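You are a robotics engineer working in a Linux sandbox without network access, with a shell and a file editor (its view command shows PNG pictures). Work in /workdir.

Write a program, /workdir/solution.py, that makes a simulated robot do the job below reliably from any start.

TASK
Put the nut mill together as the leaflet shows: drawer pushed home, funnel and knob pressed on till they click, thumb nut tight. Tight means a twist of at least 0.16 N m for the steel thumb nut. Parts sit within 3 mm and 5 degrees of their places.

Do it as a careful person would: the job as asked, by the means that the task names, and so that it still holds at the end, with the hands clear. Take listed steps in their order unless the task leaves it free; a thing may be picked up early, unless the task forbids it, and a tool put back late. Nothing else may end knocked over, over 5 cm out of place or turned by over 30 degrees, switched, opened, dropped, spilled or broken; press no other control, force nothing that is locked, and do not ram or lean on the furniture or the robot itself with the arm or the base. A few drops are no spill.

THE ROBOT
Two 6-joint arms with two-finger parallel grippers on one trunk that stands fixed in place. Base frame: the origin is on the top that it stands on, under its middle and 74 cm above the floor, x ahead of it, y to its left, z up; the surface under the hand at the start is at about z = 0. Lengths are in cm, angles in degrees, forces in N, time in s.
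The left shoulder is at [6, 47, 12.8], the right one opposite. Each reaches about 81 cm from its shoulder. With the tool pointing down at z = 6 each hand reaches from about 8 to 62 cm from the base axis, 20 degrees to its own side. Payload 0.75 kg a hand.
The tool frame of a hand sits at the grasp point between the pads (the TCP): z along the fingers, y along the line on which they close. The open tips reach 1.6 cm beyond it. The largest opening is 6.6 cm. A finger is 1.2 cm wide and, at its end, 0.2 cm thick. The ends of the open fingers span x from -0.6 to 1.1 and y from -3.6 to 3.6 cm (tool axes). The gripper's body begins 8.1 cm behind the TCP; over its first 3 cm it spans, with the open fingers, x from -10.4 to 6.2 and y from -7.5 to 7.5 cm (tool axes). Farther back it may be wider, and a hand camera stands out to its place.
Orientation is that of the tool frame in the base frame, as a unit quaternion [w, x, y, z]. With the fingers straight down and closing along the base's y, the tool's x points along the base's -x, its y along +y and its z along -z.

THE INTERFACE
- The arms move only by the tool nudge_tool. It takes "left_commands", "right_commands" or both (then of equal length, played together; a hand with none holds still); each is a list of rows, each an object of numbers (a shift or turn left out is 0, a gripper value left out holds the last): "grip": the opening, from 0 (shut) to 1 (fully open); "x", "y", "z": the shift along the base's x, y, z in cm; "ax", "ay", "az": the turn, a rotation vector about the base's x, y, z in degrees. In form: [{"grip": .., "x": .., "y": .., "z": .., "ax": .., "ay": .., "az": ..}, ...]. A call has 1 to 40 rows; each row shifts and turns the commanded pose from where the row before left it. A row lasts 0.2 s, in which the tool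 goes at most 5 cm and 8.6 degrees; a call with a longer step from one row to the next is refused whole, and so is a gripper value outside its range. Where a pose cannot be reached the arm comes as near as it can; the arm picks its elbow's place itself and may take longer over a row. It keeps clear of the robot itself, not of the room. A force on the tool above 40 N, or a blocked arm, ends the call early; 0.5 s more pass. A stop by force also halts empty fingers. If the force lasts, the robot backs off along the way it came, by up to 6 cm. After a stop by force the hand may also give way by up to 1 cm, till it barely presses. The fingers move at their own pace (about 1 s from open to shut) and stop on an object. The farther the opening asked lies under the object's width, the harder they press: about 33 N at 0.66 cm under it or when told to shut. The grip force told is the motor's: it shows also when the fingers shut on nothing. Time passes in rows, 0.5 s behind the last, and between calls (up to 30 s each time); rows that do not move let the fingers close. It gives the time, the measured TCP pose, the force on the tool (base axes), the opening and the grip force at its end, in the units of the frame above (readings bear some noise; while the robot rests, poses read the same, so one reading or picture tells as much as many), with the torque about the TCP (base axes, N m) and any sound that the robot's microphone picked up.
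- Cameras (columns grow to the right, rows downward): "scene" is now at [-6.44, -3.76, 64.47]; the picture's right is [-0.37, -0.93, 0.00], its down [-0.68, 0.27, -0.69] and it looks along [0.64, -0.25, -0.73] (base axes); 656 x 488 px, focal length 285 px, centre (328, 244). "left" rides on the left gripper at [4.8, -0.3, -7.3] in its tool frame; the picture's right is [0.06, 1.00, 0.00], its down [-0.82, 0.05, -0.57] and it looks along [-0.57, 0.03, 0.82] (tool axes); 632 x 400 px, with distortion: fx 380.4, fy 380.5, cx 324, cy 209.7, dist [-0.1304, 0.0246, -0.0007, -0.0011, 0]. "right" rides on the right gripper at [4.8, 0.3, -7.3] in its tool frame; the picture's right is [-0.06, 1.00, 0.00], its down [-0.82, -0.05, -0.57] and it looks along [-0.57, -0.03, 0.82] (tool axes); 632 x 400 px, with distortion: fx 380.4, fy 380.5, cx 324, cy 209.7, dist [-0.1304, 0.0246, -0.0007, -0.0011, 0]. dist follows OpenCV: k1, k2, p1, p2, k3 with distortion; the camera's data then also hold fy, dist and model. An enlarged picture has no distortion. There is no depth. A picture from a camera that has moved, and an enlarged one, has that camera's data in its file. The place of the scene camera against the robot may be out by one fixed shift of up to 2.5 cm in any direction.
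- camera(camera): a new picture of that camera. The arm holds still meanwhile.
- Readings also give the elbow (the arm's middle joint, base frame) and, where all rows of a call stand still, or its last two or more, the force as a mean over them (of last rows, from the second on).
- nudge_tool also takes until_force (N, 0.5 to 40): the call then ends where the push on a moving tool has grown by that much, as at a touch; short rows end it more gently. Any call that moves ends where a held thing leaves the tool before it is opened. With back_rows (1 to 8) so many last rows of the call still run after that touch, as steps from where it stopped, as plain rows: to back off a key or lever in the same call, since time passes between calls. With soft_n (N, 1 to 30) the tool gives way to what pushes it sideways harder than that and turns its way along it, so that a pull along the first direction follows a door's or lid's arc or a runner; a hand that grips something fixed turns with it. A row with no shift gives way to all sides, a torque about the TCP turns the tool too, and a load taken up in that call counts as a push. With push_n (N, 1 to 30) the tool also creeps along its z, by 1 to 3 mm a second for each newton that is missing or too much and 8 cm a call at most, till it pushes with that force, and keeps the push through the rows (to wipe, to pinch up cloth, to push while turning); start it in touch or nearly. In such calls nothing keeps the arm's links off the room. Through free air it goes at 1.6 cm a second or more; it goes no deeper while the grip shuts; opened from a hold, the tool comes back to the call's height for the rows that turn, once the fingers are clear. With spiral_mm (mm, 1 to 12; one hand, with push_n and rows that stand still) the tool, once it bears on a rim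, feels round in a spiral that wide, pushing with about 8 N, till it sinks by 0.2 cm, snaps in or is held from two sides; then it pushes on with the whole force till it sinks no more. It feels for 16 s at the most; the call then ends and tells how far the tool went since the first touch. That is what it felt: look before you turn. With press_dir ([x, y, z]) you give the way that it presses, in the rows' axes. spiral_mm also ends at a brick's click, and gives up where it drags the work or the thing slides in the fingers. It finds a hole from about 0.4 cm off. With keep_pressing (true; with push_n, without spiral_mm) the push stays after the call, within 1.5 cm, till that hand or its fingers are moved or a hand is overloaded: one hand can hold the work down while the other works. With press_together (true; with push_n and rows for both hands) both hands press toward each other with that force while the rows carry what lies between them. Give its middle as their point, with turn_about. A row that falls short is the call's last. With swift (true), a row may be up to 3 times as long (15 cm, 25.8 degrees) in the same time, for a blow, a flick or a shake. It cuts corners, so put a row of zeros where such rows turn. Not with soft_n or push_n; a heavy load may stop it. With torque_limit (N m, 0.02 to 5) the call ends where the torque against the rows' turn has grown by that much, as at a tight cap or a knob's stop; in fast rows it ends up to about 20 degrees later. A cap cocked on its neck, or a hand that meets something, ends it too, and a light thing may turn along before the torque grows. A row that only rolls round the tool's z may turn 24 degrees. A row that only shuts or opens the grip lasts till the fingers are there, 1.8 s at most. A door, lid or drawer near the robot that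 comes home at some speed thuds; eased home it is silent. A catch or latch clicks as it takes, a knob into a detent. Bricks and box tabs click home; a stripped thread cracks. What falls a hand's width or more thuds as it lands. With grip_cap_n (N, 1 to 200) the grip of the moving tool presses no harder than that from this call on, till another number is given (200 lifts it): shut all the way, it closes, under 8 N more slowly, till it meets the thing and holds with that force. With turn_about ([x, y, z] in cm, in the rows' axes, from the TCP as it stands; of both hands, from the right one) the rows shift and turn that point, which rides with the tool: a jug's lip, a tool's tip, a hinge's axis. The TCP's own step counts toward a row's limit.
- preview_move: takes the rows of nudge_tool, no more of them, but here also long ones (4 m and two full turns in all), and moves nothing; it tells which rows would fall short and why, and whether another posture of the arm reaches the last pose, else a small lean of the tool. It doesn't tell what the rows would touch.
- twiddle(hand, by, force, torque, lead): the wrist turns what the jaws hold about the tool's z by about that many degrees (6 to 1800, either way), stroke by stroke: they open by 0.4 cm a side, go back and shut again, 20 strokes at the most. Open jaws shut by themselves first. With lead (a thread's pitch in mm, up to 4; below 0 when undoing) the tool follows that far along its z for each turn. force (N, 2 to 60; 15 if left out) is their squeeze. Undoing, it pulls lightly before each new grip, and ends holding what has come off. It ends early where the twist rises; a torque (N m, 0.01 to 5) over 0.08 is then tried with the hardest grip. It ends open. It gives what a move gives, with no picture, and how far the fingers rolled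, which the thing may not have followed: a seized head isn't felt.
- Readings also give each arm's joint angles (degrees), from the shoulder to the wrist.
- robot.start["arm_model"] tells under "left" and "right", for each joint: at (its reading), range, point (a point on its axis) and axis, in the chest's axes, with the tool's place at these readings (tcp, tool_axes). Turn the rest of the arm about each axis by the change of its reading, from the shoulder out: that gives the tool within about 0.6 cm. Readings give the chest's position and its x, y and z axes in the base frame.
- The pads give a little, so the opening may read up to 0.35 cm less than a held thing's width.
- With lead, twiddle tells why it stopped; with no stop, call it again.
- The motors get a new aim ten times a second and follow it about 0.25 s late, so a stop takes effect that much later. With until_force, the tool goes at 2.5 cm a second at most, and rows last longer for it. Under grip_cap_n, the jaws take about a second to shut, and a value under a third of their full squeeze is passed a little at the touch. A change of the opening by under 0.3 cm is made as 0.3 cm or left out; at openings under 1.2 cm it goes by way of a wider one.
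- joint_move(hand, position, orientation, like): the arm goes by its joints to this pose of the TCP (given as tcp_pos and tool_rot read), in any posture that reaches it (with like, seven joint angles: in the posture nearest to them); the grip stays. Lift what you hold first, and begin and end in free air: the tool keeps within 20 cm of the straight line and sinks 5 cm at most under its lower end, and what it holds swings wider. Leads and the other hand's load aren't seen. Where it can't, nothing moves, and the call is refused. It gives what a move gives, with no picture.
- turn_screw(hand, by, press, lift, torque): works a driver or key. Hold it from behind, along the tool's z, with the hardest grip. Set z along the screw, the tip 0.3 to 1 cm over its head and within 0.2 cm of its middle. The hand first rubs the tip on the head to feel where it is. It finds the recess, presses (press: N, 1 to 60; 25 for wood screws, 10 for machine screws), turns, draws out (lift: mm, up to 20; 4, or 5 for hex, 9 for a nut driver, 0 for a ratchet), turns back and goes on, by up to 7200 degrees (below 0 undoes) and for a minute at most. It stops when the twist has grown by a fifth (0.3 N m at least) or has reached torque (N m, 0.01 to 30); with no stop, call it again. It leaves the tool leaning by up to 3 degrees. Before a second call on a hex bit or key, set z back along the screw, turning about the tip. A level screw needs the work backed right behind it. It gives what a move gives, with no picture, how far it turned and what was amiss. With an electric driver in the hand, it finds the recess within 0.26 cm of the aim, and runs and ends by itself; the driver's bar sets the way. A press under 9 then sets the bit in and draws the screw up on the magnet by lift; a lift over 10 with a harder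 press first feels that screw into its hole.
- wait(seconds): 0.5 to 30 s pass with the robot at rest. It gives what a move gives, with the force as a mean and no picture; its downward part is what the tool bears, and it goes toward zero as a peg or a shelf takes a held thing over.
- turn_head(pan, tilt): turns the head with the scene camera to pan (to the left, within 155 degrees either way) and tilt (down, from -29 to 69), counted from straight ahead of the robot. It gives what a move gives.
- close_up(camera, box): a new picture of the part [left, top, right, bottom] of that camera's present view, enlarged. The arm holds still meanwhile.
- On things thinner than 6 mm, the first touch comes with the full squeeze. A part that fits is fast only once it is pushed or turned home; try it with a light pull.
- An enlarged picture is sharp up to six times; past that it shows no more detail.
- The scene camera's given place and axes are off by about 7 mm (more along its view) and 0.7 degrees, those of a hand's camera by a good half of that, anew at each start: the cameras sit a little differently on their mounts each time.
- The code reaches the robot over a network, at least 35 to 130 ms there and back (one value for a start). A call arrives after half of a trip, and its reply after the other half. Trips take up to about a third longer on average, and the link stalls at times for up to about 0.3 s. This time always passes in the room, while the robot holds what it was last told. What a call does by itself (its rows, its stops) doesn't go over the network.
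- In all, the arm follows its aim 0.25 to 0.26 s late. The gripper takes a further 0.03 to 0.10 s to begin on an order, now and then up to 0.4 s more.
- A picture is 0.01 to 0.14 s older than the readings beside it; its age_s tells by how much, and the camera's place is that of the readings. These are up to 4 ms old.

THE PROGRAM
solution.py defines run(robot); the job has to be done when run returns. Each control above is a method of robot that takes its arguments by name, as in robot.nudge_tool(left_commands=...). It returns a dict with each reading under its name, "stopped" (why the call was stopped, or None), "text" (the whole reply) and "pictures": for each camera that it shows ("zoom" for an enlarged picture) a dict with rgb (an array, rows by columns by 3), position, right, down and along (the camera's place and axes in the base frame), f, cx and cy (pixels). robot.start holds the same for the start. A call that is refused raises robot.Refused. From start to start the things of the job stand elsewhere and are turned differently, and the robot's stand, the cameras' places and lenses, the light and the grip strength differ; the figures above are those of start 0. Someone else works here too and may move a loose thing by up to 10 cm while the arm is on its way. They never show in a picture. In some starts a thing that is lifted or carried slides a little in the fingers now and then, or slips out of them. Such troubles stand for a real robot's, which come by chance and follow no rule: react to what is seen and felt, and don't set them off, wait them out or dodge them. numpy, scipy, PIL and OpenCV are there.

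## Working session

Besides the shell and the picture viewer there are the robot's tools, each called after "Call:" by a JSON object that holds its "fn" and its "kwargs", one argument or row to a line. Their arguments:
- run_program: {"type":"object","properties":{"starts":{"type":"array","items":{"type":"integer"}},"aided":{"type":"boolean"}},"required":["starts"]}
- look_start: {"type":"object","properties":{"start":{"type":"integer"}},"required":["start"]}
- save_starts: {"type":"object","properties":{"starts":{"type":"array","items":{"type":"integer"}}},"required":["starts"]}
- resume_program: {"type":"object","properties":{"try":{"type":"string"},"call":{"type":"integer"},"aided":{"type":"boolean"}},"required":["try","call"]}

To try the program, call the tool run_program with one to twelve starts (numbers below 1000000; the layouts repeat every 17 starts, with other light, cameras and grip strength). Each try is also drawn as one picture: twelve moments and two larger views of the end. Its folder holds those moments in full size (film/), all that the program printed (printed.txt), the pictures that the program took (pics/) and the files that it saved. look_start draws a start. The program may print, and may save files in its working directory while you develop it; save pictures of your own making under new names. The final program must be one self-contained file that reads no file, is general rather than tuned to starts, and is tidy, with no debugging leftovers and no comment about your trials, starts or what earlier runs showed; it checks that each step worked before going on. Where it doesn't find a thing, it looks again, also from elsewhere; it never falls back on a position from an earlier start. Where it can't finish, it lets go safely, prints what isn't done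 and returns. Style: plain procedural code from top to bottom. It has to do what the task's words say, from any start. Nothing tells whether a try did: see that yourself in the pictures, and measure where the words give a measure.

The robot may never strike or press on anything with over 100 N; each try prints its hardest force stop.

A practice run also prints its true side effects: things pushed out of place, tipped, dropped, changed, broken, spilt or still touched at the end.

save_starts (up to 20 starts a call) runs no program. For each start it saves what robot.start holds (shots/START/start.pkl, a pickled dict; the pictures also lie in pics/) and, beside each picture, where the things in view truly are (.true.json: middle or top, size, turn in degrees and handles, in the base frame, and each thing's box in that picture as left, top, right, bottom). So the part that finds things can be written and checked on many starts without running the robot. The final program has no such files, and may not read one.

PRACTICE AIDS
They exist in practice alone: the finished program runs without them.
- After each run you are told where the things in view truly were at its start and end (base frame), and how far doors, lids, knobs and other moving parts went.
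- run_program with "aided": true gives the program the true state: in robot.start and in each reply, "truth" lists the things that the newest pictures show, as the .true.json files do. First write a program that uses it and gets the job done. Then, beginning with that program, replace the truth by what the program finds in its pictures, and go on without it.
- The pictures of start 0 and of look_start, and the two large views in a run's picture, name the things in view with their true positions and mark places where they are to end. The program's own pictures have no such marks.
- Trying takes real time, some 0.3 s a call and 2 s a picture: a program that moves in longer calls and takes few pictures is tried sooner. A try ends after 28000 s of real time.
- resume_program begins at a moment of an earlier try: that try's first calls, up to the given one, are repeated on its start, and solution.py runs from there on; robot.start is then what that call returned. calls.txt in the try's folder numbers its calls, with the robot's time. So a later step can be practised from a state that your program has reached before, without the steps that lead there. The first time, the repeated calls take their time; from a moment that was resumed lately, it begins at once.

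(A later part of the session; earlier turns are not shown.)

```bash
cd /workdir && cat src/e_arm.py
```

```text
# ---------------------------------------------------------------- the arms
# Angles are waist, shoulder, elbow, forearm roll, wrist pitch and wrist roll. The motors' readings
# are off by arm.offsets, which is measured on the mill; all poses here are the true ones.

UPPER_ARM, ELBOW_OFFSET, FOREARM, HAND = 30.0, 5.955, 30.0, 19.97
JOINT_LOW = np.array([-120, -98, 27, -100, 15, -166])
JOINT_HIGH = np.array([120, 66, 172, 100, 121, 166])
JOINT_PLAY = np.array([0.1, 0.45, 0.15, 0.08, 0.12, 0.08])
REST = np.array([0.0, -18, 88, 0, 108, 0])
HAND_LIMIT, ELBOW_LIMIT = 57.5, 52.0


class Trouble(Exception):
    """A step did not go as it should."""


def pose_of(reply, hand):
    w, x, y, z = reply[hand + '_tool_rot']
    return frame(reply[hand + '_tcp_pos'], Rotation.from_quat([x, y, z, w]).as_matrix())


def make_arm(job, hand):
    start = job.robot.start
    lens = make_view(start['pictures'][hand])
    mount = inverse(pose_of(start, hand)) @ lens.pose
    return SimpleNamespace(job=job, hand=hand, lens=lens, base=np.eye(4),
                           shoulder=np.array([6, 47 if hand == 'left' else -47, 12.82]),
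                           offsets=np.zeros(6), lead=np.zeros(6), given_mount=mount, mount=mount,
                           sightings=[], finger_fit=None, held=None, grip=None)


def links(arm, angles):
    """The frames of the forearm (at the elbow) and of the tool, by the motors' reckoning."""
    waist, shoulder, elbow, twist, pitch, roll = angles
    forearm = shift(*arm.shoulder) @ turn(z=waist) @ turn(y=shoulder) @ shift(ELBOW_OFFSET, 0, UPPER_ARM) @ turn(y=elbow)
    return forearm, forearm @ shift(z=FOREARM) @ turn(z=twist) @ turn(y=pitch) @ turn(z=roll) @ shift(z=HAND)


def link_angles(arm, pose):
    """The joint angles for a tool pose, with the arm stretched toward it if it is too far."""
    x, y, z = pose[:3, 3] - HAND * pose[:3, 2] - arm.shoulder
    out, upper = np.hypot(x, y), np.hypot(UPPER_ARM, ELBOW_OFFSET)
    span = min(np.hypot(out, z), upper + FOREARM - 0.1)
    rise = np.arctan2(out, z) - np.arccos((upper ** 2 + span ** 2 - FOREARM ** 2) / (2 * upper * span))
    bend = np.pi - np.arccos((upper ** 2 + FOREARM ** 2 - span ** 2) / (2 * upper * FOREARM))
    waist, crook = np.degrees(np.arctan2(y, x)), np.arctan2(ELBOW_OFFSET, UPPER_ARM)
    wrist = (turn(z=waist) @ turn(y=np.degrees(rise + bend)))[:3, :3].T @ pose[:3, :3]
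    return np.r_[waist, np.degrees([rise - crook, bend + crook, np.arctan2(wrist[1, 2], wrist[0, 2]),
                                    np.arccos(np.clip(wrist[2, 2], -1, 1)), np.arctan2(wrist[2, 1], -wrist[2, 0])])]


def angles_for(arm, pose):
    return link_angles(arm, inverse(arm.base) @ pose) - arm.offsets


def pose_at(arm, angles):
    return arm.base @ links(arm, angles + arm.offsets)[1]


def angles_now(arm):
    return link_angles(arm, pose_of(arm.job.reply, arm.hand))


def tool(arm):
    return pose_at(arm, angles_now(arm))


def opening(arm):
    return arm.job.reply[arm.hand + '_gripper_width']


def in_range(arm, angles):
    return (np.all((JOINT_LOW <= angles) & (angles <= JOINT_HIGH))
            and abs(links(arm, angles)[0][1, 3]) < ELBOW_LIMIT)


def play_rows(arm, path, may_stop=False, **options):
    """Move on from where the arm is through these joint angles, one row each.

    A joint only follows once its aim leads it by its play, so the aim jumps where a joint turns round.
    """
    aims, lead, last = [angles_now(arm)], arm.lead, angles_now(arm)
    for angles in path:
        moving = np.abs(angles - last) > 0.04
        lead, last = np.where(moving, np.sign(angles - last) * JOINT_PLAY, lead), np.where(moving, angles, last)
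        aims.append(angles + lead - arm.lead)
    poses = [links(arm, angles)[1] for angles in aims]
    rows = [dict(zip(('x', 'y', 'z', 'ax', 'ay', 'az'),
                     map(float, np.r_[new[:3, 3] - old[:3, 3], numbers(new @ inverse(old))[3:]])))
            for old, new in zip(poses, poses[1:])]
    for first in range(0, len(rows), 40):
        call(arm.job, 'nudge_tool', **{arm.hand + '_commands': rows[first:first + 40]}, **options)
        if arm.job.reply['stopped']:
            arm.lead = np.zeros(6)
            if may_stop:
                return False
            raise Trouble(f"the {arm.hand} arm was stopped: {arm.job.reply['stopped']}")
    arm.lead = np.clip(lead + path[-1] - angles_now(arm), -JOINT_PLAY, JOINT_PLAY)
    return True


def call(job, control, **arguments):
    """Use a control and keep its readings, and whether it was heard to click."""
    try:
        reply = getattr(job.robot, control)(**arguments)
    except job.robot.Refused as refusal:
        raise Trouble(f'{control} was refused: {refusal}') from None
    job.reply = {**job.reply, **reply}
    job.clicks += 'click' in reply['text'].lower()
    return reply


def set_opening(arm, width, **options):
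    call(arm.job, 'nudge_tool', **{arm.hand + '_commands': [{'grip': float(np.clip(width / FULL_OPENING, 0, 1))}]},
         **options)


def between(start, goal, share):
    """The pose part of the way along the straight line."""
    rotation = turn(*share * numbers(goal @ inverse(start))[3:])[:3, :3] @ start[:3, :3]
    return frame(start[:3, 3] + share * (goal[:3, 3] - start[:3, 3]), rotation)


def glide(arm, goal, step=1.5, **options):
    """Go along the straight line to a pose, `step` a row."""
    start = tool(arm)
    count = 1 + int(max(np.linalg.norm(goal[:3, 3] - start[:3, 3]) / step,
                        np.linalg.norm(numbers(goal @ inverse(start))[3:]) / 5))
    path = [angles_for(arm, between(start, goal, (i + 1) / count)) for i in range(count)]
    return play_rows(arm, path, **options)


def settle(arm, goal, point=(0, 0, TIP), aside=0.05, height=0.1, tries=10):
    """Work against the joints' friction till this point of the tool is where the goal has it."""
    for left in range(tries, -1, -1):
        now, angles = tool(arm), angles_now(arm)
        miss = moved(goal, point) - moved(now, point)
        sideways, turned = np.hypot(*miss[:2]), np.linalg.norm(numbers(goal @ inverse(now))[3:])
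        if abs(miss[2]) < height and turned < 1.0 and sideways < max(aside, 0.2):
            if sideways < aside:
                return True
            wrist = moved(now, (0, 0, -HAND))
            lever = moved(now, point) - wrist
            swing = turn(*np.degrees(np.cross(lever, miss * [1, 1, 0]) / dot(lever, lever)))
            step = angles_for(arm, shift(*wrist) @ swing @ shift(*-wrist) @ now) - angles
        else:
            step = angles_for(arm, goal) - angles
        if left:
            play_rows(arm, [angles + np.clip(step, -2, 2)])
    return False


def feel_along(arm, goals, way, give, step=0.4):
    """Go through the poses till the tool has been held back by `give` along its way; True if it never was.

    The joints are soft, so that distance is a measure of the push: some 10 to 20 N a centimetre.
    """
    held_back = 0.0
    for goal in goals:
        glide(arm, goal, step)
        held_back = max(0.0, held_back + (moved(goal, (0, 0, TIP)) - moved(tool(arm), (0, 0, TIP))) @ way)
        if held_back > give:
            return False
    return True


# ---------------------------------------------------------------- keeping clear of things

FOREARM_HULL = np.array([[(-3.5, 3.5, -4, 4, 0), (-3.5, 3.5, -4, 4, FOREARM)]], float)


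def obstacles(job, without=None):
    clouds = [moved(pose, POINTS[name])
              for name, pose in job.place.items() if name != without]
    return np.vstack(clouds + [moved(job.mill, MILL_POINTS), job.clutter])


def hull_distance(hulls, points):
    """The least distance from the points to the hulls; below zero if one lies inside."""
    if not len(points):
        return np.inf
    back, front = hulls[:, :1], hulls[:, 1:]
    share = np.clip((points[:, 2] - back[..., 4]) / (front[..., 4] - back[..., 4]), 0, 1)
    x0, x1, y0, y1 = np.moveaxis(back[..., :4] + share[..., None] * (front - back)[..., :4], -1, 0)
    x, y, z = points.T
    gaps = np.stack([np.maximum(x0 - x, x - x1), np.maximum(y0 - y, y - y1),
                     np.maximum(back[..., 4] - z, z - front[..., 4])])
    return np.min(np.linalg.norm(np.maximum(gaps, 0), axis=0) + np.minimum(gaps.max(0), 0))


def loaded_hulls(arm):
    """The hand's hulls as it is now, with a box round what it holds."""
    hulls = hand_hulls(opening(arm))
    if arm.held is None:
        return hulls
    cloud = moved(arm.grip, POINTS[arm.held])
    (x0, y0, z0), (x1, y1, z1) = cloud.min(0), cloud.max(0)
    return np.concatenate([hulls, [[(x0, x1, y0, y1, z0), (x0, x1, y0, y1, z1)]]])


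def clearance(arm, angles, hulls, points, low=False):
    """How far the hand and forearm keep from the points and, unless working low, from the table."""
    if not in_range(arm, angles):
        return -np.inf
    forearm, pose = (arm.base @ each for each in links(arm, angles + arm.offsets))
    corners = moved(pose, hulls[..., [[0, 2, 4], [0, 3, 4], [1, 2, 4], [1, 3, 4]]].reshape(-1, 3))
    if np.abs(corners[:, 1]).max() > HAND_LIMIT or (low and corners[:, 2].min() < -0.05):
        return -np.inf
    local = moved(inverse(pose), points)
    near = (np.abs(local[:, :2]).max(1) < 16) & (local[:, 2] < hulls[..., 4].max() + 4)
    high = points[:, 2] > min(forearm[2, 3], pose[2, 3] - HAND * pose[2, 2]) - 8
    return min(4.0, 4.0 if low else corners[:, 2].min(), hull_distance(hulls, local[near]),
               hull_distance(FOREARM_HULL, moved(inverse(forearm), points[high])))


def raised(arm, angles, height):
    """Joint angles that take the tool up to this height, as nearly as the arm can."""
    pose = pose_at(arm, angles)
    pose = shift(z=max(0.0, height - pose[2, 3])) @ pose
    inward = unit((arm.shoulder - pose[:3, 3]) * [1, 1, 0])
    for _ in range(30):
        if link_angles(arm, pose)[2] > 35:
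            break
        pose = shift(*inward) @ pose
    higher = angles_for(arm, pose)
    higher[5] = angles[5] + wrap(higher[5] - angles[5])
    return np.clip(higher, JOINT_LOW, JOINT_HIGH)


def joint_line(arm, start, goal, step=3.0, swing=6.2):
    """Rows from one set of joint angles to another, slow at both ends."""
    poses = [links(arm, each)[1] for each in np.linspace(start, goal, 9)]
    pace = max(max(np.linalg.norm(b[:3, 3] - a[:3, 3]) / step, np.linalg.norm(numbers(inverse(a) @ b)[3:]) / swing)
               for a, b in zip(poses, poses[1:]))
    steps = np.r_[0.4, np.ones(int(8 * pace)), 0.6, 0.25]
    return list(start + np.outer(np.cumsum(steps) / steps.sum(), goal - start))


def path_is_clear(arm, path, hulls, points, margin):
    """Whether the rows keep a margin from things, or near their ends as much as those do."""
    ends = [angles_now(arm), path[-1]]
    rooms = [max(clearance(arm, np.clip(end, JOINT_LOW, JOINT_HIGH), hulls, points), -1.0) - 0.3 for end in ends]
    for angles in path:
        away = [np.linalg.norm(numbers(inverse(pose_at(arm, end)) @ pose_at(arm, angles)) * [1, 1, 1, 0.1, 0.1, 0.1])
                for end in ends]
        need = min(margin, *(room + 0.2 * max(0.0, gone - 4) for room, gone in zip(rooms, away)))
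        if away[0] > 2 and clearance(arm, angles, hulls, points) < need:
            return False
    return True


def plan_path(arm, goal):
    """A clear path to these joint angles: direct if it can be, else over the top of things."""
    start, hulls, points = angles_now(arm), loaded_hulls(arm), obstacles(arm.job)
    routes = [[]]
    for height in (12, 18, 24, 29, 34):
        up, down = raised(arm, start, height), raised(arm, goal, height)
        routes += [[up], [down], [up, down]]
    routes += [[up, np.r_[up[0], REST[1:]], np.r_[down[0], REST[1:]], down]]
    for margin, step in ((3.0, 3.0), (1.2, 1.5)):
        for route in routes:
            stops = [start, *route, goal]
            path = [row for a, b in zip(stops, stops[1:]) if np.abs(b - a).max() > 0.01
                    for row in joint_line(arm, a, b, step)] + [goal]
            if path_is_clear(arm, path, hulls, points, margin):
                return path
    raise Trouble(f'the {arm.hand} arm has no clear way')


def travel(arm, goal, **options):
    """Go by a clear path to a pose."""
    play_rows(arm, plan_path(arm, angles_for(arm, goal)), **options)


def stand_back(arm):
    """Take the arm to its own side, out of the scene camera's sight."""
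    if np.abs(angles_now(arm) - REST)[:5].max() > 3:
        play_rows(arm, plan_path(arm, REST))
```

```bash
cd /workdir && cat src/f_look.py src/h_hold.py
```

```text
# ---------------------------------------------------------------- looking

def box_around(view, points, most):
    """The part of a camera's view that shows these points, enlarged `most` times at most."""
    spots = pixels(view, points)
    low, high = np.clip([spots.min(0), spots.max(0)], 0, view.size)
    half = view.size / 2 / np.clip(np.min(view.size / (high - low + 1)), 1, most)
    middle = np.clip((low + high) / 2, half, view.size - half)
    return [int(value) for value in np.r_[middle - half, middle + half]]


def photograph(job, camera, box=None):
    if box is None:
        return make_view(call(job, 'camera', camera=camera)['pictures'][camera])
    return make_view(call(job, 'close_up', camera=camera, box=box)['pictures']['zoom'])


def padded(points, margin):
    return np.vstack([points + margin * way for way in np.r_[np.eye(3), -np.eye(3)]])


def things_in_sight(job, without=None):
    return [(MILL, job.mill)] + [(SHAPES[name], pose) for name, pose in job.place.items() if name != without]


def scene_view(job, points=None, most=5.5):
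    """A picture from the scene camera, enlarged on the points if there are any."""
    view = photograph(job, 'scene', None if points is None else box_around(job.overview, points, most))
    view.pose = job.scene_fix @ view.pose
    return view


def lens_at(arm, pose):
    """The hand camera's view, without a picture, for this pose of the tool."""
    lens = arm.lens
    return SimpleNamespace(pose=pose @ arm.mount, size=lens.size, focal=lens.focal, centre=lens.centre, dist=lens.dist)


def hand_view(arm, points=None, most=3.0):
    """A picture from a hand's camera, enlarged on the points if there are any."""
    view = photograph(arm.job, arm.hand, None if points is None else box_around(lens_at(arm, tool(arm)), points, most))
    view.angles, view.tool = angles_now(arm), tool(arm)
    view.pose = view.tool @ arm.mount
    fingers = finger_screens(opening(arm))
    view.blockers = [(fingers, view.tool)]
    for piece in fingers:
        rim = np.vstack([np.linspace(a, b, 12) for a, b in zip(piece.corners, np.roll(piece.corners, 1, 0))])
        cv2.fillPoly(view.free, [pixels(view, moved(view.tool, rim)).astype(np.int32)], 0.0)
    view.free = cv2.erode(view.free, np.ones((9, 9)))
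    return view


def ground_spot(view, spots, height):
    """Where the sight lines through these pixels meet a level plane."""
    flat = (np.asarray(spots, float).reshape(-1, 2) - view.centre) / view.focal
    if view.dist is not None:
        flat = cv2.undistortPoints(flat[:, None], np.eye(3), np.asarray(view.dist, float))[:, 0]
    rays = np.c_[flat, np.ones(len(flat))] @ view.pose[:3, :3].T
    return view.pose[:3, 3] + rays * (height - view.pose[2, 3]) / np.minimum(rays[:, 2:], -0.05)


def viewpoints(arm, target, distances, tilts, yaws=range(0, 360, 20), margin=2.5):
    """The clear joint angles from which the hand's camera looks at a point."""
    hulls, points, found = loaded_hulls(arm), obstacles(arm.job), []
    for distance, tilt, yaw in itertools.product(distances, tilts, yaws):
        spot = moved(arm.mount, distance * unit(np.array([0, -0.15, 1])))
        angles = angles_for(arm, shift(*target) @ turn(z=yaw) @ turn(y=180 + tilt) @ shift(*-spot))
        if clearance(arm, angles, hulls, points) >= margin:
            found.append(angles)
    return found


# ---------------------------------------------------------------- the mill, and calibration on it

def upright(pose, z=0.0):
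    return standing(*pose[:2, 3], heading(pose), z)


def sight_mill(view, guess, yaws, radius):
    """The best fit of the mill to a view whose direction may be out by `radius` pixels."""
    fits = []
    for _, pose, (right, down) in slide_search(view, MILL, [guess @ turn(z=yaw) for yaw in yaws], radius, 3, keep=5):
        swing = view.pose @ turn(*np.degrees([-down / view.focal[1], right / view.focal[0], 0])) @ inverse(view.pose)
        fits.append(fit_shape([view], MILL, swing @ pose, [2, 2, 2, 5, 5, 5], reaches=(12, 12, 8, 5, 3, 3)))
        if fits[-1].support > 0.85:
            break
    return max(fits, key=lambda fit: fit.support)


def find_mill(job):
    """Find the red mill with the scene camera."""
    for pan, tilt in ((-12, 60), (-35, 55), (15, 55)):
        call(job, 'turn_head', pan=pan, tilt=tilt)
        job.overview = view = scene_view(job)
        red, green, blue = np.moveaxis(view.soft, 2, 0)
        mask = (red > 1.9 * green + 4) & (green < 1.4 * blue + 6)
        count, _, stats, middles = cv2.connectedComponentsWithStats(mask.astype(np.uint8))
        for blob in 1 + np.argsort(-stats[1:, cv2.CC_STAT_AREA])[:min(count - 1, 3)]:
            guess = standing(*ground_spot(view, middles[blob], 7.0)[0, :2])
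            close = scene_view(job, padded(moved(guess, MILL_POINTS), 5))
            fit = sight_mill(close, guess, range(-180, 180, 6), 50)
            if fit.support > 0.65:
                job.mill = upright(fit.pose)
                return
    raise Trouble('the mill is not to be seen')


def align_scene_camera(job):
    """Correct the scene camera's pose so that it sees the mill where the hand does."""
    view = scene_view(job, padded(moved(job.mill, MILL_POINTS), 4))
    first = sight_mill(view, job.mill, (-3, 0, 3), 90).pose
    fit = fit_shape([view], MILL, job.mill, [2, 2, 2, 0.7, 0.7, 0.7], (5, 3, 3), about=view.pose, first=first)
    if fit.support < 0.6:
        raise Trouble('the scene camera does not show the mill where the hand sees it')
    job.scene_fix = job.mill @ inverse(fit.pose) @ job.scene_fix
    job.overview = scene_view(job)


def whitener(fit, shift_floor, turn_floor):
    """The matrix that scales a pose error by how well the fit knows each of its directions."""
    spread = np.linalg.inv(fit.know) + np.diag(np.repeat([shift_floor, turn_floor], 3) ** 2)
    return np.linalg.cholesky(np.linalg.inv(spread)).T


def sight_fingers(arm):
    """Measure where the camera sits on the hand by the outline of the fingers."""
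    set_opening(arm, 4.6)
    view = photograph(arm.job, arm.hand)
    view.pose, shape = arm.given_mount, finger_edges(opening(arm))
    set_opening(arm, FULL_OPENING)
    fits = [fit_shape([view], shape, np.eye(4), [0.5] * 3 + [0.6] * 3, (20, 14, 8, 5, 3, 3), about=view.pose,
                      first=shift(x, y)) for x in (-0.4, 0, 0.4) for y in (-0.4, 0, 0.4)]
    fit = max(fits, key=lambda each: each.support)
    if fit.support > 0.7:
        arm.finger_fit = inverse(fit.pose) @ view.pose, whitener(fit, 0.02, 0.1)


def calibrate(arm):
    """Solve for the joints' offsets and the camera's mount that explain all sightings of the mill."""
    job = arm.job
    doubt = np.repeat([0.3, 0.15, 0.5, 0.5, 1.0, 2.5, 3.0 if arm.hand == 'right' else 1e-3], 3)

    def residuals(x):
        base, mount, mill = motion(x[:6]), arm.given_mount @ motion(x[6:12]), arm.first_mill @ standing(*x[18:])
        errors = [weight @ numbers(inverse(base @ links(arm, angles + x[12:18])[1] @ mount @ seen) @ mill)
                  for angles, seen, weight in arm.sightings]
        if arm.finger_fit is not None:
            errors.append(arm.finger_fit[1] @ numbers(inverse(mount) @ arm.finger_fit[0]))
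        return np.concatenate(errors + [x / doubt])

    arm.unknowns = x = least_squares(residuals, arm.unknowns, loss='soft_l1', f_scale=2, x_scale=doubt, max_nfev=15).x
    arm.base, arm.mount, arm.offsets = motion(x[:6]), arm.given_mount @ motion(x[6:12]), x[12:18]
    job.mill = arm.first_mill @ standing(*x[18:])


def calibrate_arm(arm, count):
    """Look at the mill from several well spread postures, and calibrate the arm on that."""
    job = arm.job
    arm.first_mill, arm.unknowns = job.mill, np.zeros(21)
    choices = [angles for angles in viewpoints(arm, moved(job.mill, (-2, 0, 8)), (22, 29, 36), (-25, 0, 25), margin=3.9)
               if pose_at(arm, angles)[2, 3] > 23]
    visited = [angles_now(arm)]
    for _ in range(2 * count):
        if len(arm.sightings) >= count or not choices:
            break
        apart = [min(np.linalg.norm((angles - old) * [2, 2, 2, 2, 2, 1]) for old in visited) for angles in choices]
        visited.append(choices.pop(int(np.argmax(apart) if arm.sightings else np.argmin(apart))))
        play_rows(arm, plan_path(arm, visited[-1]))
        if arm.finger_fit is None:
            sight_fingers(arm)
        view = hand_view(arm)
        fit = sight_mill(view, job.mill, (-6, -3, 0, 3, 6), 90 if len(arm.sightings) < 2 else 40)
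        if fit.support > 0.7:
            arm.sightings.append((view.angles, inverse(view.pose) @ fit.pose, whitener(fit, 0.03, 0.1)))
            calibrate(arm)
    if len(arm.sightings) < count - 2:
        raise Trouble(f'the {arm.hand} hand could not make out the mill')


# ---------------------------------------------------------------- choosing a hold

HOVER = 6.0
DOWN = np.array([0, 0, -1.0])


def turned_seats(job, name):
    """The poses in which a part is in its place."""
    seat = job.mill @ SEATS[name]
    if name == 'crank':
        seat = seat @ turn(z=wrap(heading(job.place['cone']) - heading(seat), 90))
    if name == 'knob':
        seat = upright(job.place['crank'] @ inverse(CRANK_SEAT) @ SEATS[name], seat[2, 3])
    return [seat @ turn(z=yaw) for yaw in range(0, 360, PERIOD[name] or 20)]


def way_in(name, seat):
    """The poses through which a part is led, from above to where it is let go."""
    if name == 'drawer':
        return [seat @ shift(-13, 0, 3), seat @ shift(-11.6, 0, 0.15), seat @ shift(-5.5, 0, 0.15)]
    return [seat @ shift(z=height) for height in (ENTRY[name] + 2, ENTRY[name], 3.0 if name == 'bush' else 0.0)]


def strain(arm, poses, width, points, least):
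    """How awkward these poses of the tool are; infinite if one is barred."""
    hulls, worst = hand_hulls(width), 0.0
    for pose in poses:
        angles = angles_for(arm, pose)
        room = clearance(arm, angles, hulls, points, low=True)
        if room < least:
            return np.inf
        spare = np.minimum(angles - JOINT_LOW, JOINT_HIGH - angles)
        worst = max(worst, 2 * np.exp(-spare / 8).sum() + abs(angles[5]) / 150 + 3 * max(0.0, 1 - room))
    return worst


def pick_strain(arm, pose, grasp, points):
    at = pose @ grasp.pose
    cost = strain(arm, [at, at @ shift(z=-2.5), shift(z=4) @ at], grasp.opening, points, 0.3)
    return cost if np.isinf(cost) else cost + strain(arm, [at @ shift(z=-HOVER)], FULL_OPENING, points, 0.8) / 2


def best_seat(arm, name, grip, width):
    """The least strain of fitting a part that sits so in the hand, and the seat for that."""
    points = obstacles(arm.job, without=name)
    return min(((strain(arm, [pose @ inverse(grip) for pose in way_in(name, seat)], width, points, 0.0), seat)
                for seat in turned_seats(arm.job, name)), key=lambda item: item[0])


def fitting_grasp(job, name, pose):
    """The best hold in which the right hand can take a part from this pose and fit it, or None."""
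    arm, best, least = job.right, None, np.inf
    points = np.vstack([obstacles(job, without=name), moved(pose, POINTS[name])])
    options = [(grasp.cost + pick_strain(arm, pose, grasp, points), grasp) for grasp in grasps(name, True)]
    for cost, grasp in sorted(options, key=lambda item: item[0]):
        if cost >= least or (best is not None and not PERIOD[name] and name != 'funnel'):
            break
        cost += best_seat(arm, name, inverse(grasp.pose), grasp.width)[0]
        if cost < least:
            best, least = grasp, cost
    return best


def free_spots(job, name):
    """Standing poses on bare table in front of the mill, the roomiest first."""
    others = obstacles(job, without=name)[:, :2]
    middle = (POINTS[name].min(0) + POINTS[name].max(0)) * [0.5, 0.5, 0]
    radius = np.linalg.norm((POINTS[name] - middle)[:, :2], axis=1).max()
    spots = []
    for x, y in itertools.product(range(6, 40, 3), range(-42, 9, 3)):
        room = np.linalg.norm(others - (x, y), axis=1).min() - radius
        on_mill = np.abs(moved(inverse(job.mill), (x, y, 0))[:2] - (-6, 0)) < (13 + radius, 7.5 + radius)
        if room > 2.0 and not on_mill.all():
            spots.append((np.hypot(x - 15, y + 8) / 12 - min(room, 5), x, y))
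    yaws = range(0, PERIOD[name] or 360, 30)
    return [[standing(x, y, yaw) @ shift(*-middle) for yaw in yaws] for _, x, y in sorted(spots)]


def plan_relay(job, name):
    """An arm, a hold and a free spot by which a part can be brought to where it can be fitted from."""
    pose, others = job.place[name], obstacles(job, without=name)
    points = np.vstack([others, moved(pose, POINTS[name])])
    options = [(grasp.cost + pick_strain(arm, pose, grasp, points) + (arm is job.left), arm, grasp)
               for arm in (job.right, job.left) for grasp in grasps(name, False)]
    options = sorted((option for option in options if np.isfinite(option[0])), key=lambda option: option[0])
    spots = free_spots(job, name)[:40]
    for _, arm, grasp in options[:12] + options[12::4]:
        for choices in spots:
            costs = [pick_strain(arm, spot, grasp, others) for spot in choices]
            for index in np.argsort(costs)[:3]:
                if costs[index] < 4 and fitting_grasp(job, name, choices[index]) is not None:
                    return arm, grasp, choices[index]
    raise Trouble(f'neither hand can get at the {name}')


# ---------------------------------------------------------------- taking and putting down

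def look_closely(arm, name):
    """Refine a part's pose with the hand's camera; False if it is not there."""
    job, pose = arm.job, arm.job.place[name]
    view = hand_view(arm, padded(moved(pose, POINTS[name]), 1.8))
    view.blockers += things_in_sight(job, without=name)
    fit = fit_near(view, name, pose, 1.5)
    if fit.support < 0.5:
        return False
    job.place[name] = fit.pose
    return True


def fit_near(view, name, pose, radius):
    """The best fit of a part that rests as in this pose, within a radius of it."""
    shape, middle = SHAPES[name], moved(pose, POINTS[name].mean(0))
    scale = view.focal[0] / np.linalg.norm(middle - view.pose[:3, 3])
    shrink, fits = max(1, round(scale / 14)), []
    yaws = (-8, -4, 0, 4, 8) if PERIOD[name] else (0,)
    turned = [shift(*middle) @ turn(z=yaw) @ shift(*-middle) @ pose for yaw in yaws]
    for _, guess, slide in slide_search(view, shape, turned, radius * scale, shrink):
        spot = ground_spot(view, pixels(view, middle) + slide, middle[2])[0]
        fits.append(fit_shape([view], shape, shift(*spot - middle) @ guess, [1, 1, 0.05, 0, 0, 10 * (len(yaws) > 1)],
                              (3 * shrink + 3, 2 * shrink + 2, 4, 3), about=shift(*spot)))
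    return max(fits, key=lambda fit: fit.support)


def measure_grip(arm):
    """Measure how the part sits between the fingers; raise if it is gone."""
    name, shape = arm.held, SHAPES[arm.held]
    if opening(arm) < 0.5 * arm.grasp.width - 0.3:
        raise Trouble(f'the {name} is not in the hand')
    view = hand_view(arm, padded(moved(tool(arm) @ arm.grip, POINTS[name]), 0.6))
    view.blockers += things_in_sight(arm.job)
    pads, expected = view.tool @ PADS, view.tool @ arm.grip
    slack = [0.3, 0.04, 0.15, 1.0, 3.0, 4.0 if name in ('ring', 'cone') else 0.5]
    fit = max((fit_shape([view], shape, expected, slack, reaches, about=pads)
               for reaches in ((6, 4, 3), (12, 8, 5, 3), (24, 16, 10, 6, 4, 3))), key=lambda each: each.support)
    if fit.support > 0.4:
        arm.grip = inverse(view.tool) @ fit.pose
    return fit


def squared_up(grip, grasp, name):
    """A part's pose in the hand once the closing fingers have centred and aligned it."""
    planned = inverse(grasp.pose)
    x, _, z, _, pitch, spin = numbers(inverse(PADS) @ grip @ inverse(planned) @ PADS)
    return PADS @ motion([x, 0, z, 0, pitch, spin * (name in ('ring', 'cone'))]) @ inverse(PADS) @ planned


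def take(arm, name, grasp):
    """Take a part in this hold; False, with nothing touched, if it is no longer where it was."""
    job, before = arm.job, arm.job.place[name]
    travel(arm, before @ grasp.pose @ shift(z=-HOVER))
    if opening(arm) < FULL_OPENING - 0.3:
        set_opening(arm, FULL_OPENING)
    if not look_closely(arm, name):
        del job.place[name]
        return False
    pose = job.place[name]
    if np.isinf(pick_strain(arm, pose, grasp, obstacles(job))):
        return False
    goal = pose @ grasp.pose
    set_opening(arm, grasp.opening)
    glide(arm, goal @ shift(z=-grasp.approach))
    settle(arm, goal @ shift(z=0.3 - grasp.approach), aside=0.15, height=0.3, tries=4)
    glide(arm, goal @ shift(z=-0.2), step=0.8)
    settle(arm, goal, aside=0.1, height=0.13, tries=6)
    set_opening(arm, 0.0)
    arm.held, arm.grasp, arm.grip = name, grasp, squared_up(inverse(tool(arm)) @ job.place.pop(name), grasp, name)
    glide(arm, shift(z=7) @ tool(arm))
    measure_grip(arm)
    return True


def carrying(arm, pose):
    """The tool's pose that has the held part at this pose."""
    return pose @ inverse(arm.grip)


def let_go(arm):
    """Open the fingers and draw them off the part."""
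    name, pose = arm.held, tool(arm) @ arm.grip
    set_opening(arm, min(opening(arm) + 1.2, FULL_OPENING))
    arm.job.place[name], arm.held = pose, None
    back_off(arm, arm.grasp.approach + 2)


def back_off(arm, distance):
    glide(arm, tool(arm) @ shift(z=-distance), step=1.0)


def lower(arm, pose, heights, give=0.45):
    """Lower the held part toward a pose through these heights; the height at which it rests or ends."""
    feel_along(arm, [carrying(arm, shift(z=height) @ pose) for height in heights], DOWN, give)
    return (tool(arm) @ arm.grip)[2, 3] - pose[2, 3]


def put_down(arm, spot):
    travel(arm, carrying(arm, shift(z=4) @ spot))
    measure_grip(arm)
    glide(arm, carrying(arm, shift(z=1.2) @ spot))
    lower(arm, spot, (0.6, 0.2, -0.1))
    name = arm.held
    let_go(arm)
    arm.job.place[name] = upright(arm.job.place[name])


def relay(job, name):
    """Bring a part to a free spot within easy reach of the right hand."""
    arm, grasp, spot = plan_relay(job, name)
    if arm is job.left and not arm.sightings:
        stand_back(job.right)
        calibrate_arm(arm, 6)
        return
    stand_back(job.right if arm is job.left else job.left)
    if take(arm, name, grasp):
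        put_down(arm, spot)
```

```bash
cd /workdir && cat src/i_fit.py dev/debug.py dev/hooks.py dev/e7.py dev/ov.py dev/calls.py dev/mk.sh dev/load.py dev/lay.py dev/plan_test.py
```

```text
# ---------------------------------------------------------------- fitting the parts

def lead_on(arm, seat):
    """Lead the held part down over the shaft, collar or pin; the height above its seat at the end."""
    name, entry = arm.held, ENTRY[arm.held]
    above, _, last = way_in(name, seat)
    travel(arm, carrying(arm, above))
    measure_grip(arm)
    glide(arm, carrying(arm, shift(z=entry + 0.9) @ seat))
    settle(arm, carrying(arm, shift(z=entry + 0.3) @ seat), arm.grip[:3, 3], height=0.15)
    end = last[2, 3] - seat[2, 3]
    heights = [entry - 0.1, entry - 0.5, *np.arange(entry - 1, end, -0.7)]
    return lower(arm, seat, [height for height in heights if height > end + 0.2] + [end, end - 0.15])


def push_pose(job, point, direction, width, yaws, tilts):
    """The best pose of the right hand that has its fingertips at a point and leans toward a direction."""
    arm, points = job.right, obstacles(job, without='drawer')
    poses = [shift(*point) @ turn(z=direction + yaw) @ turn(y=180 - tilt * np.cos(np.radians(yaw)))
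             @ shift(-PAD_MIDDLE, 0, -TIP) for yaw in yaws for tilt in tilts]
    return min(poses, key=lambda pose: strain(arm, [pose @ shift(z=-1), pose @ shift(z=-HOVER)], width, points, 0.0))


def fit_drawer(job, seat):
    arm, way = job.right, seat[:3, 0]
    above, level, inside = way_in('drawer', seat)
    travel(arm, carrying(arm, above))
    measure_grip(arm)
    back_end = moved(arm.grip, (10, 0, 1))
    glide(arm, carrying(arm, level @ shift(-0.6, 0, 0.3)))
    for aside in (0, 0.15, -0.15, 0.3, -0.3):
        glide(arm, carrying(arm, level @ shift(0, aside, 0)), step=0.4)
        settle(arm, carrying(arm, level @ shift(0.9, aside, 0)), back_end, aside=0.06)
        if feel_along(arm, [carrying(arm, level @ shift(ahead, aside, 0)) for ahead in (1.3, 1.7, 2.1, 2.6)], way, 0.5):
            break
    else:
        raise Trouble('the drawer does not go into the mill')
    feel_along(arm, [carrying(arm, inside @ shift(-short)) for short in (2.7, 1.8, 0.9, 0)], way, 0.7)
    let_go(arm)


def push_drawer(job):
    arm, seat = job.right, job.mill @ SEATS['drawer']
    out, way = -moved(inverse(seat), job.place['drawer'][:3, 3])[0], seat[:3, 0]
    home = push_pose(job, moved(seat, (-1.1, 0, 2.2)), heading(seat), 3.0, (0, 180), (35,))
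    poses = [shift(*-short * way) @ home for short in [out + 1.5, out + 0.6, *np.arange(out - 0.4, 0.7, -0.9), 0.4, 0.0, -0.3, -0.3, -0.3]]
    travel(arm, shift(z=4) @ poses[0])
    set_opening(arm, 3.0)
    glide(arm, poses[0])
    settle(arm, poses[1], aside=0.15, height=0.2, tries=4)
    feel_along(arm, poses[2:], way, 0.7, step=0.3)
    job.place['drawer'] = seat
    glide(arm, shift(*-2.5 * way) @ tool(arm))
    back_off(arm, 5)


def press_on(job, name):
    """Press the funnel by its inner shoulder, or the knob by its top, till it clicks."""
    arm, seat = job.right, turned_seats(job, name)[0]
    height, width = (3.35, 5.3) if name == 'funnel' else (3.1, 0.6)
    pose = push_pose(job, moved(seat, (0, 0, height)), 0, width, range(0, 360, 15), (0,))
    travel(arm, shift(z=9 if name == 'funnel' else 4) @ pose)
    set_opening(arm, width)
    glide(arm, shift(z=2) @ pose)
    settle(arm, shift(z=1.4) @ pose, aside=0.1, height=0.2, tries=5)
    clicks = job.clicks
    for _ in range(12):
        if not glide(arm, shift(z=-0.3) @ upright_of(pose, tool(arm)), step=0.3, may_stop=True) or job.clicks > clicks:
            break
    glide(arm, shift(z=9 if name == 'funnel' else 4) @ pose)


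def upright_of(pose, now):
    return shift(z=now[2, 3] - pose[2, 3]) @ pose


def tighten_nut(job):
    arm = job.right
    for _ in range(3):
        reply = call(job, 'twiddle', hand='right', by=900, force=15, torque=0.22, lead=1.25)
    job.place['nut'], arm.held = job.mill @ SEATS['nut'], None
    back_off(arm, 5)


def fit_part(job, name):
    arm = job.right
    for _ in range(6):
        grasp = fitting_grasp(job, name, job.place[name])
        if grasp is None:
            relay(job, name)
            continue
        stand_back(job.left)
        if take(arm, name, grasp):
            break
    seat = best_seat(arm, name, arm.grip, opening(arm))[1]
    if name == 'drawer':
        fit_drawer(job, seat)
        push_drawer(job)
        return
    lead_on(arm, seat)
    if name == 'nut':
        tighten_nut(job)
        return
    let_go(arm)
    job.place[name] = seat
    if name in ('funnel', 'knob'):
        press_on(job, name)


# ======== development hooks (not part of the final program)
import pickle, time as _time
np.set_printoptions(precision=3, suppress=True, linewidth=220)
NAMES={'red mill body':'mill','wooden mill drawer':'drawer','toothed ring':'ring','brass bush':'bush','grinding cone':'cone','iron crank':'crank','black washer':'washer','cream feed funnel':'funnel','wooden crank knob':'knob','steel thumb nut':'nut'}
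DBG=SimpleNamespace(n=0,calls=0,truth={},job=None,views=[])
def truth_pose(t):
    n=NAMES[t['name']]; z=t['foot_top_z'][0]
    if n=='mill': return standing(*t['centre'][:2],t['yaw']+90,z)@shift(3.9)
    if n=='drawer': return standing(*t['centre'][:2],t['yaw']+90,z)@shift(-3.6)
    return standing(*t['centre'][:2],t['yaw'],z)@shift(-4.05*(n=='crank'))
def note_truth(reply):
    for t in reply.get('truth') or []:
        if t['name'] in NAMES: DBG.truth[NAMES[t['name']]]=t
def log(*a):
    with open('log.txt','a') as f: print('[%d]'%DBG.calls,*a,file=f)
_call=call
def call(job,control,**k):
    DBG.job=job; r=_call(job,control,**k); DBG.calls+=1; note_truth(r)
    with open('calls.pkl','ab') as f: pickle.dump((control,k,{a:b for a,b in r.items() if a not in ('pictures','truth')}),f)
    extra=[l for l in r['text'].split('\n') if l and not l.startswith(('time:','left_','right_','chest','head pan','right joints','left joints'))]
    if (extra and control not in ('camera','close_up')) or r['stopped']: log(control,'TEXT',r['stopped'],extra)
    return r
_photograph=photograph
def photograph(job,camera,box=None):
    v=_photograph(job,camera,box); v.id=DBG.calls; v.camera=camera; v.given=v.pose.copy(); DBG.views.append(v); DBG.views[:]=DBG.views[-3:]
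    return v
def overlay(view,items,tag):
    im=np.clip(255*(view.rgb/255)**.75,0,255).astype(np.uint8)
    for shape,pose in items:
        e=visible_edges(view,shape,pose,gap=4)
        if len(e.point)<1: continue
        find_edges(e,3); m,t=misfit(e,e.spots,1.0)
        for u,mm,tt in zip(e.spots,m,t):
            x,y=np.round(u).astype(int); im[y:y+2,x:x+2]=(0,255,0) if abs(mm)<1.5 and tt>.02 else (255,0,255)
    DBG.n+=1; cv2.putText(im,'%d [%d] %s'%(DBG.n,view.id,tag),(3,16),0,.55,(255,255,0),1)
    cv2.imwrite('o%03d.jpg'%DBG.n,im[...,::-1]); return DBG.n
def save_view(view,**k):
    d={a:b for a,b in vars(view).items() if a not in ('soft','rgb','free')}; d['rgb']=view.rgb.astype(np.uint8); d['free']=view.free.astype(np.uint8)
    import zlib; open('v%04d.pkz'%view.id,'wb').write(zlib.compress(pickle.dumps({**k,'view':d}),1))
def wrap_fn(name,after=None,before=None):
    f=globals()[name]
    def g(*a,**k):
        if before: before(*a,**k)
        r=f(*a,**k)
        if after: after(r,*a,**k)
        return r
    globals()[name]=g
def rel(name):
    t=DBG.truth.get(name)
    if t is None: return None
    m=truth_pose(DBG.truth['mill']); return numbers(inverse(SEATS[name])@inverse(m)@truth_pose(t))[[0,1,2,5]],t['tilt']
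def force(arm): return np.array(arm.job.reply[arm.hand+'_wrist_force'])
def _near(f,view,name,pose,radius):
    log('fit_near',name,round(f.support,2),f.count,numbers(inverse(pose)@f.pose)[[0,1,2,5]],'o',overlay(view,[(SHAPES[name],f.pose)],name)); save_view(view,name=name,pose=pose,kind='near')
wrap_fn('fit_near',_near)
def _grip0(arm): DBG.grip=arm.grip
def _grip(f,arm):
    v=DBG.views[-1]; P=shift(PAD_MIDDLE,0,TIP-.5)
    log('grip',arm.held,'w',opening(arm),round(f.support,2),f.count,numbers(inverse(P)@inverse(v.tool)@f.pose@inverse(DBG.grip)@P),'o',overlay(v,[(SHAPES[arm.held],f.pose)],'grip '+arm.held)); save_view(v,name=arm.held,grip=DBG.grip,kind='grip',w=opening(arm))
wrap_fn('measure_grip',_grip,_grip0)
def _glide(r,arm,goal,*a,**k):
    if DBG.verbose: log('  glide err',moved(tool(arm),(0,0,TIP))-moved(goal,(0,0,TIP)),'z %.2f'%moved(tool(arm),(0,0,TIP))[2],'F',force(arm),'w',opening(arm))
DBG.verbose=False
wrap_fn('glide',_glide)
def _s0(*a,**k): DBG.s0=DBG.calls
def _settle(r,arm,goal,point=(0,0,TIP),**k): log(' settle',r,DBG.calls-DBG.s0,moved(tool(arm),point)-moved(goal,point))
wrap_fn('settle',_settle,_s0)
def _v(x):
    def f(*a,**k): DBG.verbose=x
    return f
for n in ('lower','push_drawer','press_on','fit_drawer'):
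    if n in globals(): wrap_fn(n,_v(False),_v(True))
wrap_fn('take',None,lambda arm,name,g:log('take',arm.hand,name,'cost',g.cost,angles_for(arm,arm.job.place[name]@g.pose)))
wrap_fn('plan_relay',lambda r,job,name:log('relay',name,r[0].hand,r[2][:2,3],heading(r[2])))
def from_truth(job):
    fix=job.mill@inverse(truth_pose(DBG.truth['mill']))
    for n in SHAPES:
        if n in DBG.truth: job.place[n]=fix@truth_pose(DBG.truth[n])
    foot=min([t['centre'][0]-9.65 for t in job.robot.start['truth'] if t['name']=='leaflet']+[51.9])
    job.clutter=np.array([(foot+s*.73,y,s) for s in np.arange(0,26,1.5) for y in np.arange(-42,6,1.5)]+[(6+10*np.cos(a),sy+10*np.sin(a),z) for a in np.arange(0,6.28,.15) for sy in (-47,47) for z in (2,7,12)]+[(29.5+4.7*np.cos(a),23+4.7*np.sin(a),2) for a in np.arange(0,6.28,.2)])
def run(robot):
    try: run2(robot)
    except Exception:
        import traceback; t=traceback.format_exc(); log(t); print(t[-300:])
def run2(robot):
    job=SimpleNamespace(robot=robot,reply=robot.start,place={},clutter=np.zeros((0,3)),clicks=0,scene_fix=np.eye(4),mill=shift(200))
    note_truth(robot.start); t0=_time.time()
    job.left,job.right=left,right=make_arm(job,'left'),make_arm(job,'right')
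    for arm in (left,right):
        play_rows(arm,joint_line(arm,angles_now(arm),raised(arm,angles_now(arm),29))); stand_back(arm)
    find_mill(job); from_truth(job); job.place={}
    calibrate_arm(right,9); log('cal',right.unknowns)
    stand_back(right); align_scene_camera(job); from_truth(job)
    for name in SEATS:
        log('=====',name,'t',job.reply['time'],round(_time.time()-t0))
        fit_part(job,name); stand_back(right)
        v=scene_view(job,padded(moved(job.place[name],POINTS[name]),2)); v.blockers=things_in_sight(job,without=name)
        f=fit_shape([v],SHAPES[name],job.place[name],[.1,.1,.3,1,1,3]); save_view(v,name=name,pose=job.place[name],kind='seat')
        log('SEAT',name,rel(name),'fit',round(f.support,2),numbers(inverse(job.place[name])@f.pose),'o',overlay(v,[(SHAPES[name],f.pose)],name),'mill',DBG.truth['mill']['centre'],DBG.truth['mill']['yaw'])
import sys,cv2,numpy as np,glob
# usage: ov.py rundir cols scale ids...   (o-number overlays, or pNNN for pics/NNN_*.png, fN for film)
d,cols,sc=glob.glob('/workdir/runs/'+sys.argv[1]+'*')[0],int(sys.argv[2]),float(sys.argv[3]); ims=[]
for a in sys.argv[4:]:
    if '-' in a: ids=range(int(a.split('-')[0]),int(a.split('-')[1])+1)
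    else: ids=[a]
    for i in ids:
        f=d+'/o%03d.jpg'%int(i) if str(i)[0].isdigit() else glob.glob(d+'/pics/%03d_*.png'%int(i[1:]))[0] if i[0]=='p' else sorted(glob.glob(d+'/film/*'))[int(i[1:])]
        im=cv2.imread(f)
        if im is not None: ims.append(cv2.resize(im,None,fx=sc,fy=sc,interpolation=cv2.INTER_AREA if sc<1 else cv2.INTER_CUBIC))
w=max(i.shape[1] for i in ims); h=max(i.shape[0] for i in ims)
W=np.zeros((h*((len(ims)+cols-1)//cols),w*cols,3),np.uint8)
for k,i in enumerate(ims): W[k//cols*h:k//cols*h+i.shape[0],k%cols*w:k%cols*w+i.shape[1]]=i
cv2.imwrite('/workdir/pics/a.png',W)
exec(open('/workdir/dev/load.py').read())
def load_calls(run):
    out=[]; f=open(glob.glob('/workdir/runs/'+run+'*')[0]+'/calls.pkl','rb')
    while True:
        try: out.append(pickle.load(f))
        except EOFError: return out
def track(run,hand='right'):
    s=int(glob.glob('/workdir/runs/'+run+'*')[0].split('start')[1]); st=pickle.load(open('/workdir/shots/%d/start.pkl'%(s%17),'rb'))
    arm=make_arm(SimpleNamespace(robot=SimpleNamespace(start=st)),hand); aim=pose_of(st,hand); out=[]
    for i,(c,k,r) in enumerate(load_calls(run)):
        rows=k.get(hand+'_commands')
        if rows:
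            for w in rows: aim=frame(aim[:3,3]+[w.get(a,0) for a in 'xyz'],turn(*[w.get('a'+a,0) for a in 'xyz'])[:3,:3]@aim[:3,:3])
            if r['stopped']: aim=pose_of(r,hand)
            out.append((i+1,len(rows),link_angles(arm,aim),link_angles(arm,pose_of(r,hand)),r))
    return arm,out
if __name__=='__main__':
    np.set_printoptions(precision=2)
    arm,T=track(sys.argv[1]); a,b=int(sys.argv[2]),int(sys.argv[3])
    for p,t in zip(T,T[1:]):
        if a<=t[0]<=b: print(t[0],t[1],'dc',t[2]-p[2],'dq',t[3]-p[3],'c-q',t[2]-t[3],t[4]['right_wrist_force'])
#!/bin/bash
cd /workdir; cat src/*.py > solution.py; for f in "$@"; do cat dev/$f.py >> solution.py; done; python3 -m py_compile solution.py && wc -l solution.py
import glob,pickle,time,sys,json
for f in sorted(glob.glob('/workdir/src/*.py')): exec(compile(open(f).read(),f,'exec'))
exec(open('/workdir/dev/vis.py').read().split('\n',2)[2])
import json,glob,numpy as np,cv2,pickle
NAMES={'red mill body':'body','wooden mill drawer':'drawer','toothed ring':'ring','brass bush':'bush','grinding cone':'cone','iron crank':'crank','black washer':'washer','cream feed funnel':'funnel','wooden crank knob':'knob','steel thumb nut':'nut'}
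def layout(s):
    T={}
    for f in sorted(glob.glob('/workdir/shots/%d/pics/*.true.json'%s)):
        for t in json.load(open(f))['things']: T[NAMES.get(t['name'],t['name'])]=t
    return T
if __name__=='__main__':
    ims=[]
    for s in range(17):
        T=layout(s); k=4.2
        im=np.full((int(75*k),int(112*k),3),255,np.uint8)
        P=lambda x,y:(int((50-y)*k),int((68-x)*k))
        for sy in (47,-47):
            cv2.circle(im,P(6,sy),int(58*k),(200,200,255),1); cv2.circle(im,P(6,sy),int(9*k),(100,100,100),1)
        for n,t in T.items():
            c=np.array(t['centre'][:2]); a=np.radians(t['yaw']); u=np.array([np.cos(a),np.sin(a)]); v=np.array([-u[1],u[0]]); sx,sy=np.array(t['size'][:2])/2
            pts=np.array([P(*(c+i*sx*u+j*sy*v)) for i,j in ((1,1),(1,-1),(-1,-1),(-1,1))])
            col=(0,0,0) if n in NAMES.values() else (0,160,0)
            cv2.polylines(im,[pts],True,col,1)
            if n in NAMES.values(): cv2.putText(im,n[:3] if n!='body' else '',P(*(c+[-3,3])),0,.38,(0,0,255),1)
            if n=='crank': cv2.circle(im,P(*(c-4.05*u)),3,(255,0,0),-1)
            if n=='drawer': cv2.circle(im,P(*(c-6*v)),3,(255,0,0),-1)
        cv2.putText(im,str(s),(3,15),0,.6,(0,0,0),2); cv2.rectangle(im,(0,0),im.shape[1::-1],(0,0,0))
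        ims.append(im); print(s,[n for n in NAMES.values() if n not in T])
    ims.append(ims[0]*0)
    cv2.imwrite('/workdir/pics/a.png',np.vstack([np.hstack(ims[i:i+3]) for i in (0,3,6)]))
    cv2.imwrite('/workdir/pics/b.png',np.vstack([np.hstack(ims[i:i+3]) for i in (9,12,15)]))
exec(open('/workdir/dev/load.py').read())
src=open('/workdir/dev/debug.py').read(); exec(src[:src.index('def note_truth')])
sys.path.insert(0,'/workdir/dev'); from lay import layout
def fake(s):
    st=pickle.load(open('/workdir/shots/%d/start.pkl'%s,'rb')); T=layout(s)
    job=SimpleNamespace(robot=SimpleNamespace(start=st),reply=st,place={n:truth_pose(T[n]) for n in SHAPES if n in T},mill=truth_pose(T['mill' if 'mill' in T else 'body']))
    foot=46.9 if s in (6,8) else 51.9
    job.clutter=np.array([(foot+s*.73,y,s) for s in np.arange(0,26,1.5) for y in np.arange(-42,6,1.5)]+[(6+10*np.cos(a),sy+10*np.sin(a),z) for a in np.arange(0,6.28,.15) for sy in (-47,47) for z in (2,7,12)]+[(29.5+4.7*np.cos(a),23+4.7*np.sin(a),2) for a in np.arange(0,6.28,.2)])
    job.left,job.right=make_arm(job,'left'),make_arm(job,'right'); return job
if __name__=='__main__':
  for s in map(int,sys.argv[1:]):
    job=fake(s); out=[]; t0=time.time()
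    for name in SEATS:
        if name not in job.place: continue
        g=fitting_grasp(job,name,job.place[name]); tag=''
        if g is None:
            try:
                arm,gr,spot=plan_relay(job,name); tag='%s%.0f>(%.0f,%.0f)'%(arm.hand[0],gr.cost*15,*spot[:2,3]); job.place[name]=spot; g=fitting_grasp(job,name,spot)
            except Trouble: out.append(name+':FAIL'); job.place[name]=job.mill@SEATS[name]; continue
        c,seat=best_seat(job.right,name,inverse(g.pose),g.width); out.append('%s:%s%.1f'%(name,tag+' '*bool(tag),c)); job.place[name]=seat
    print(s,round(time.time()-t0),' '.join(out),flush=True)
```

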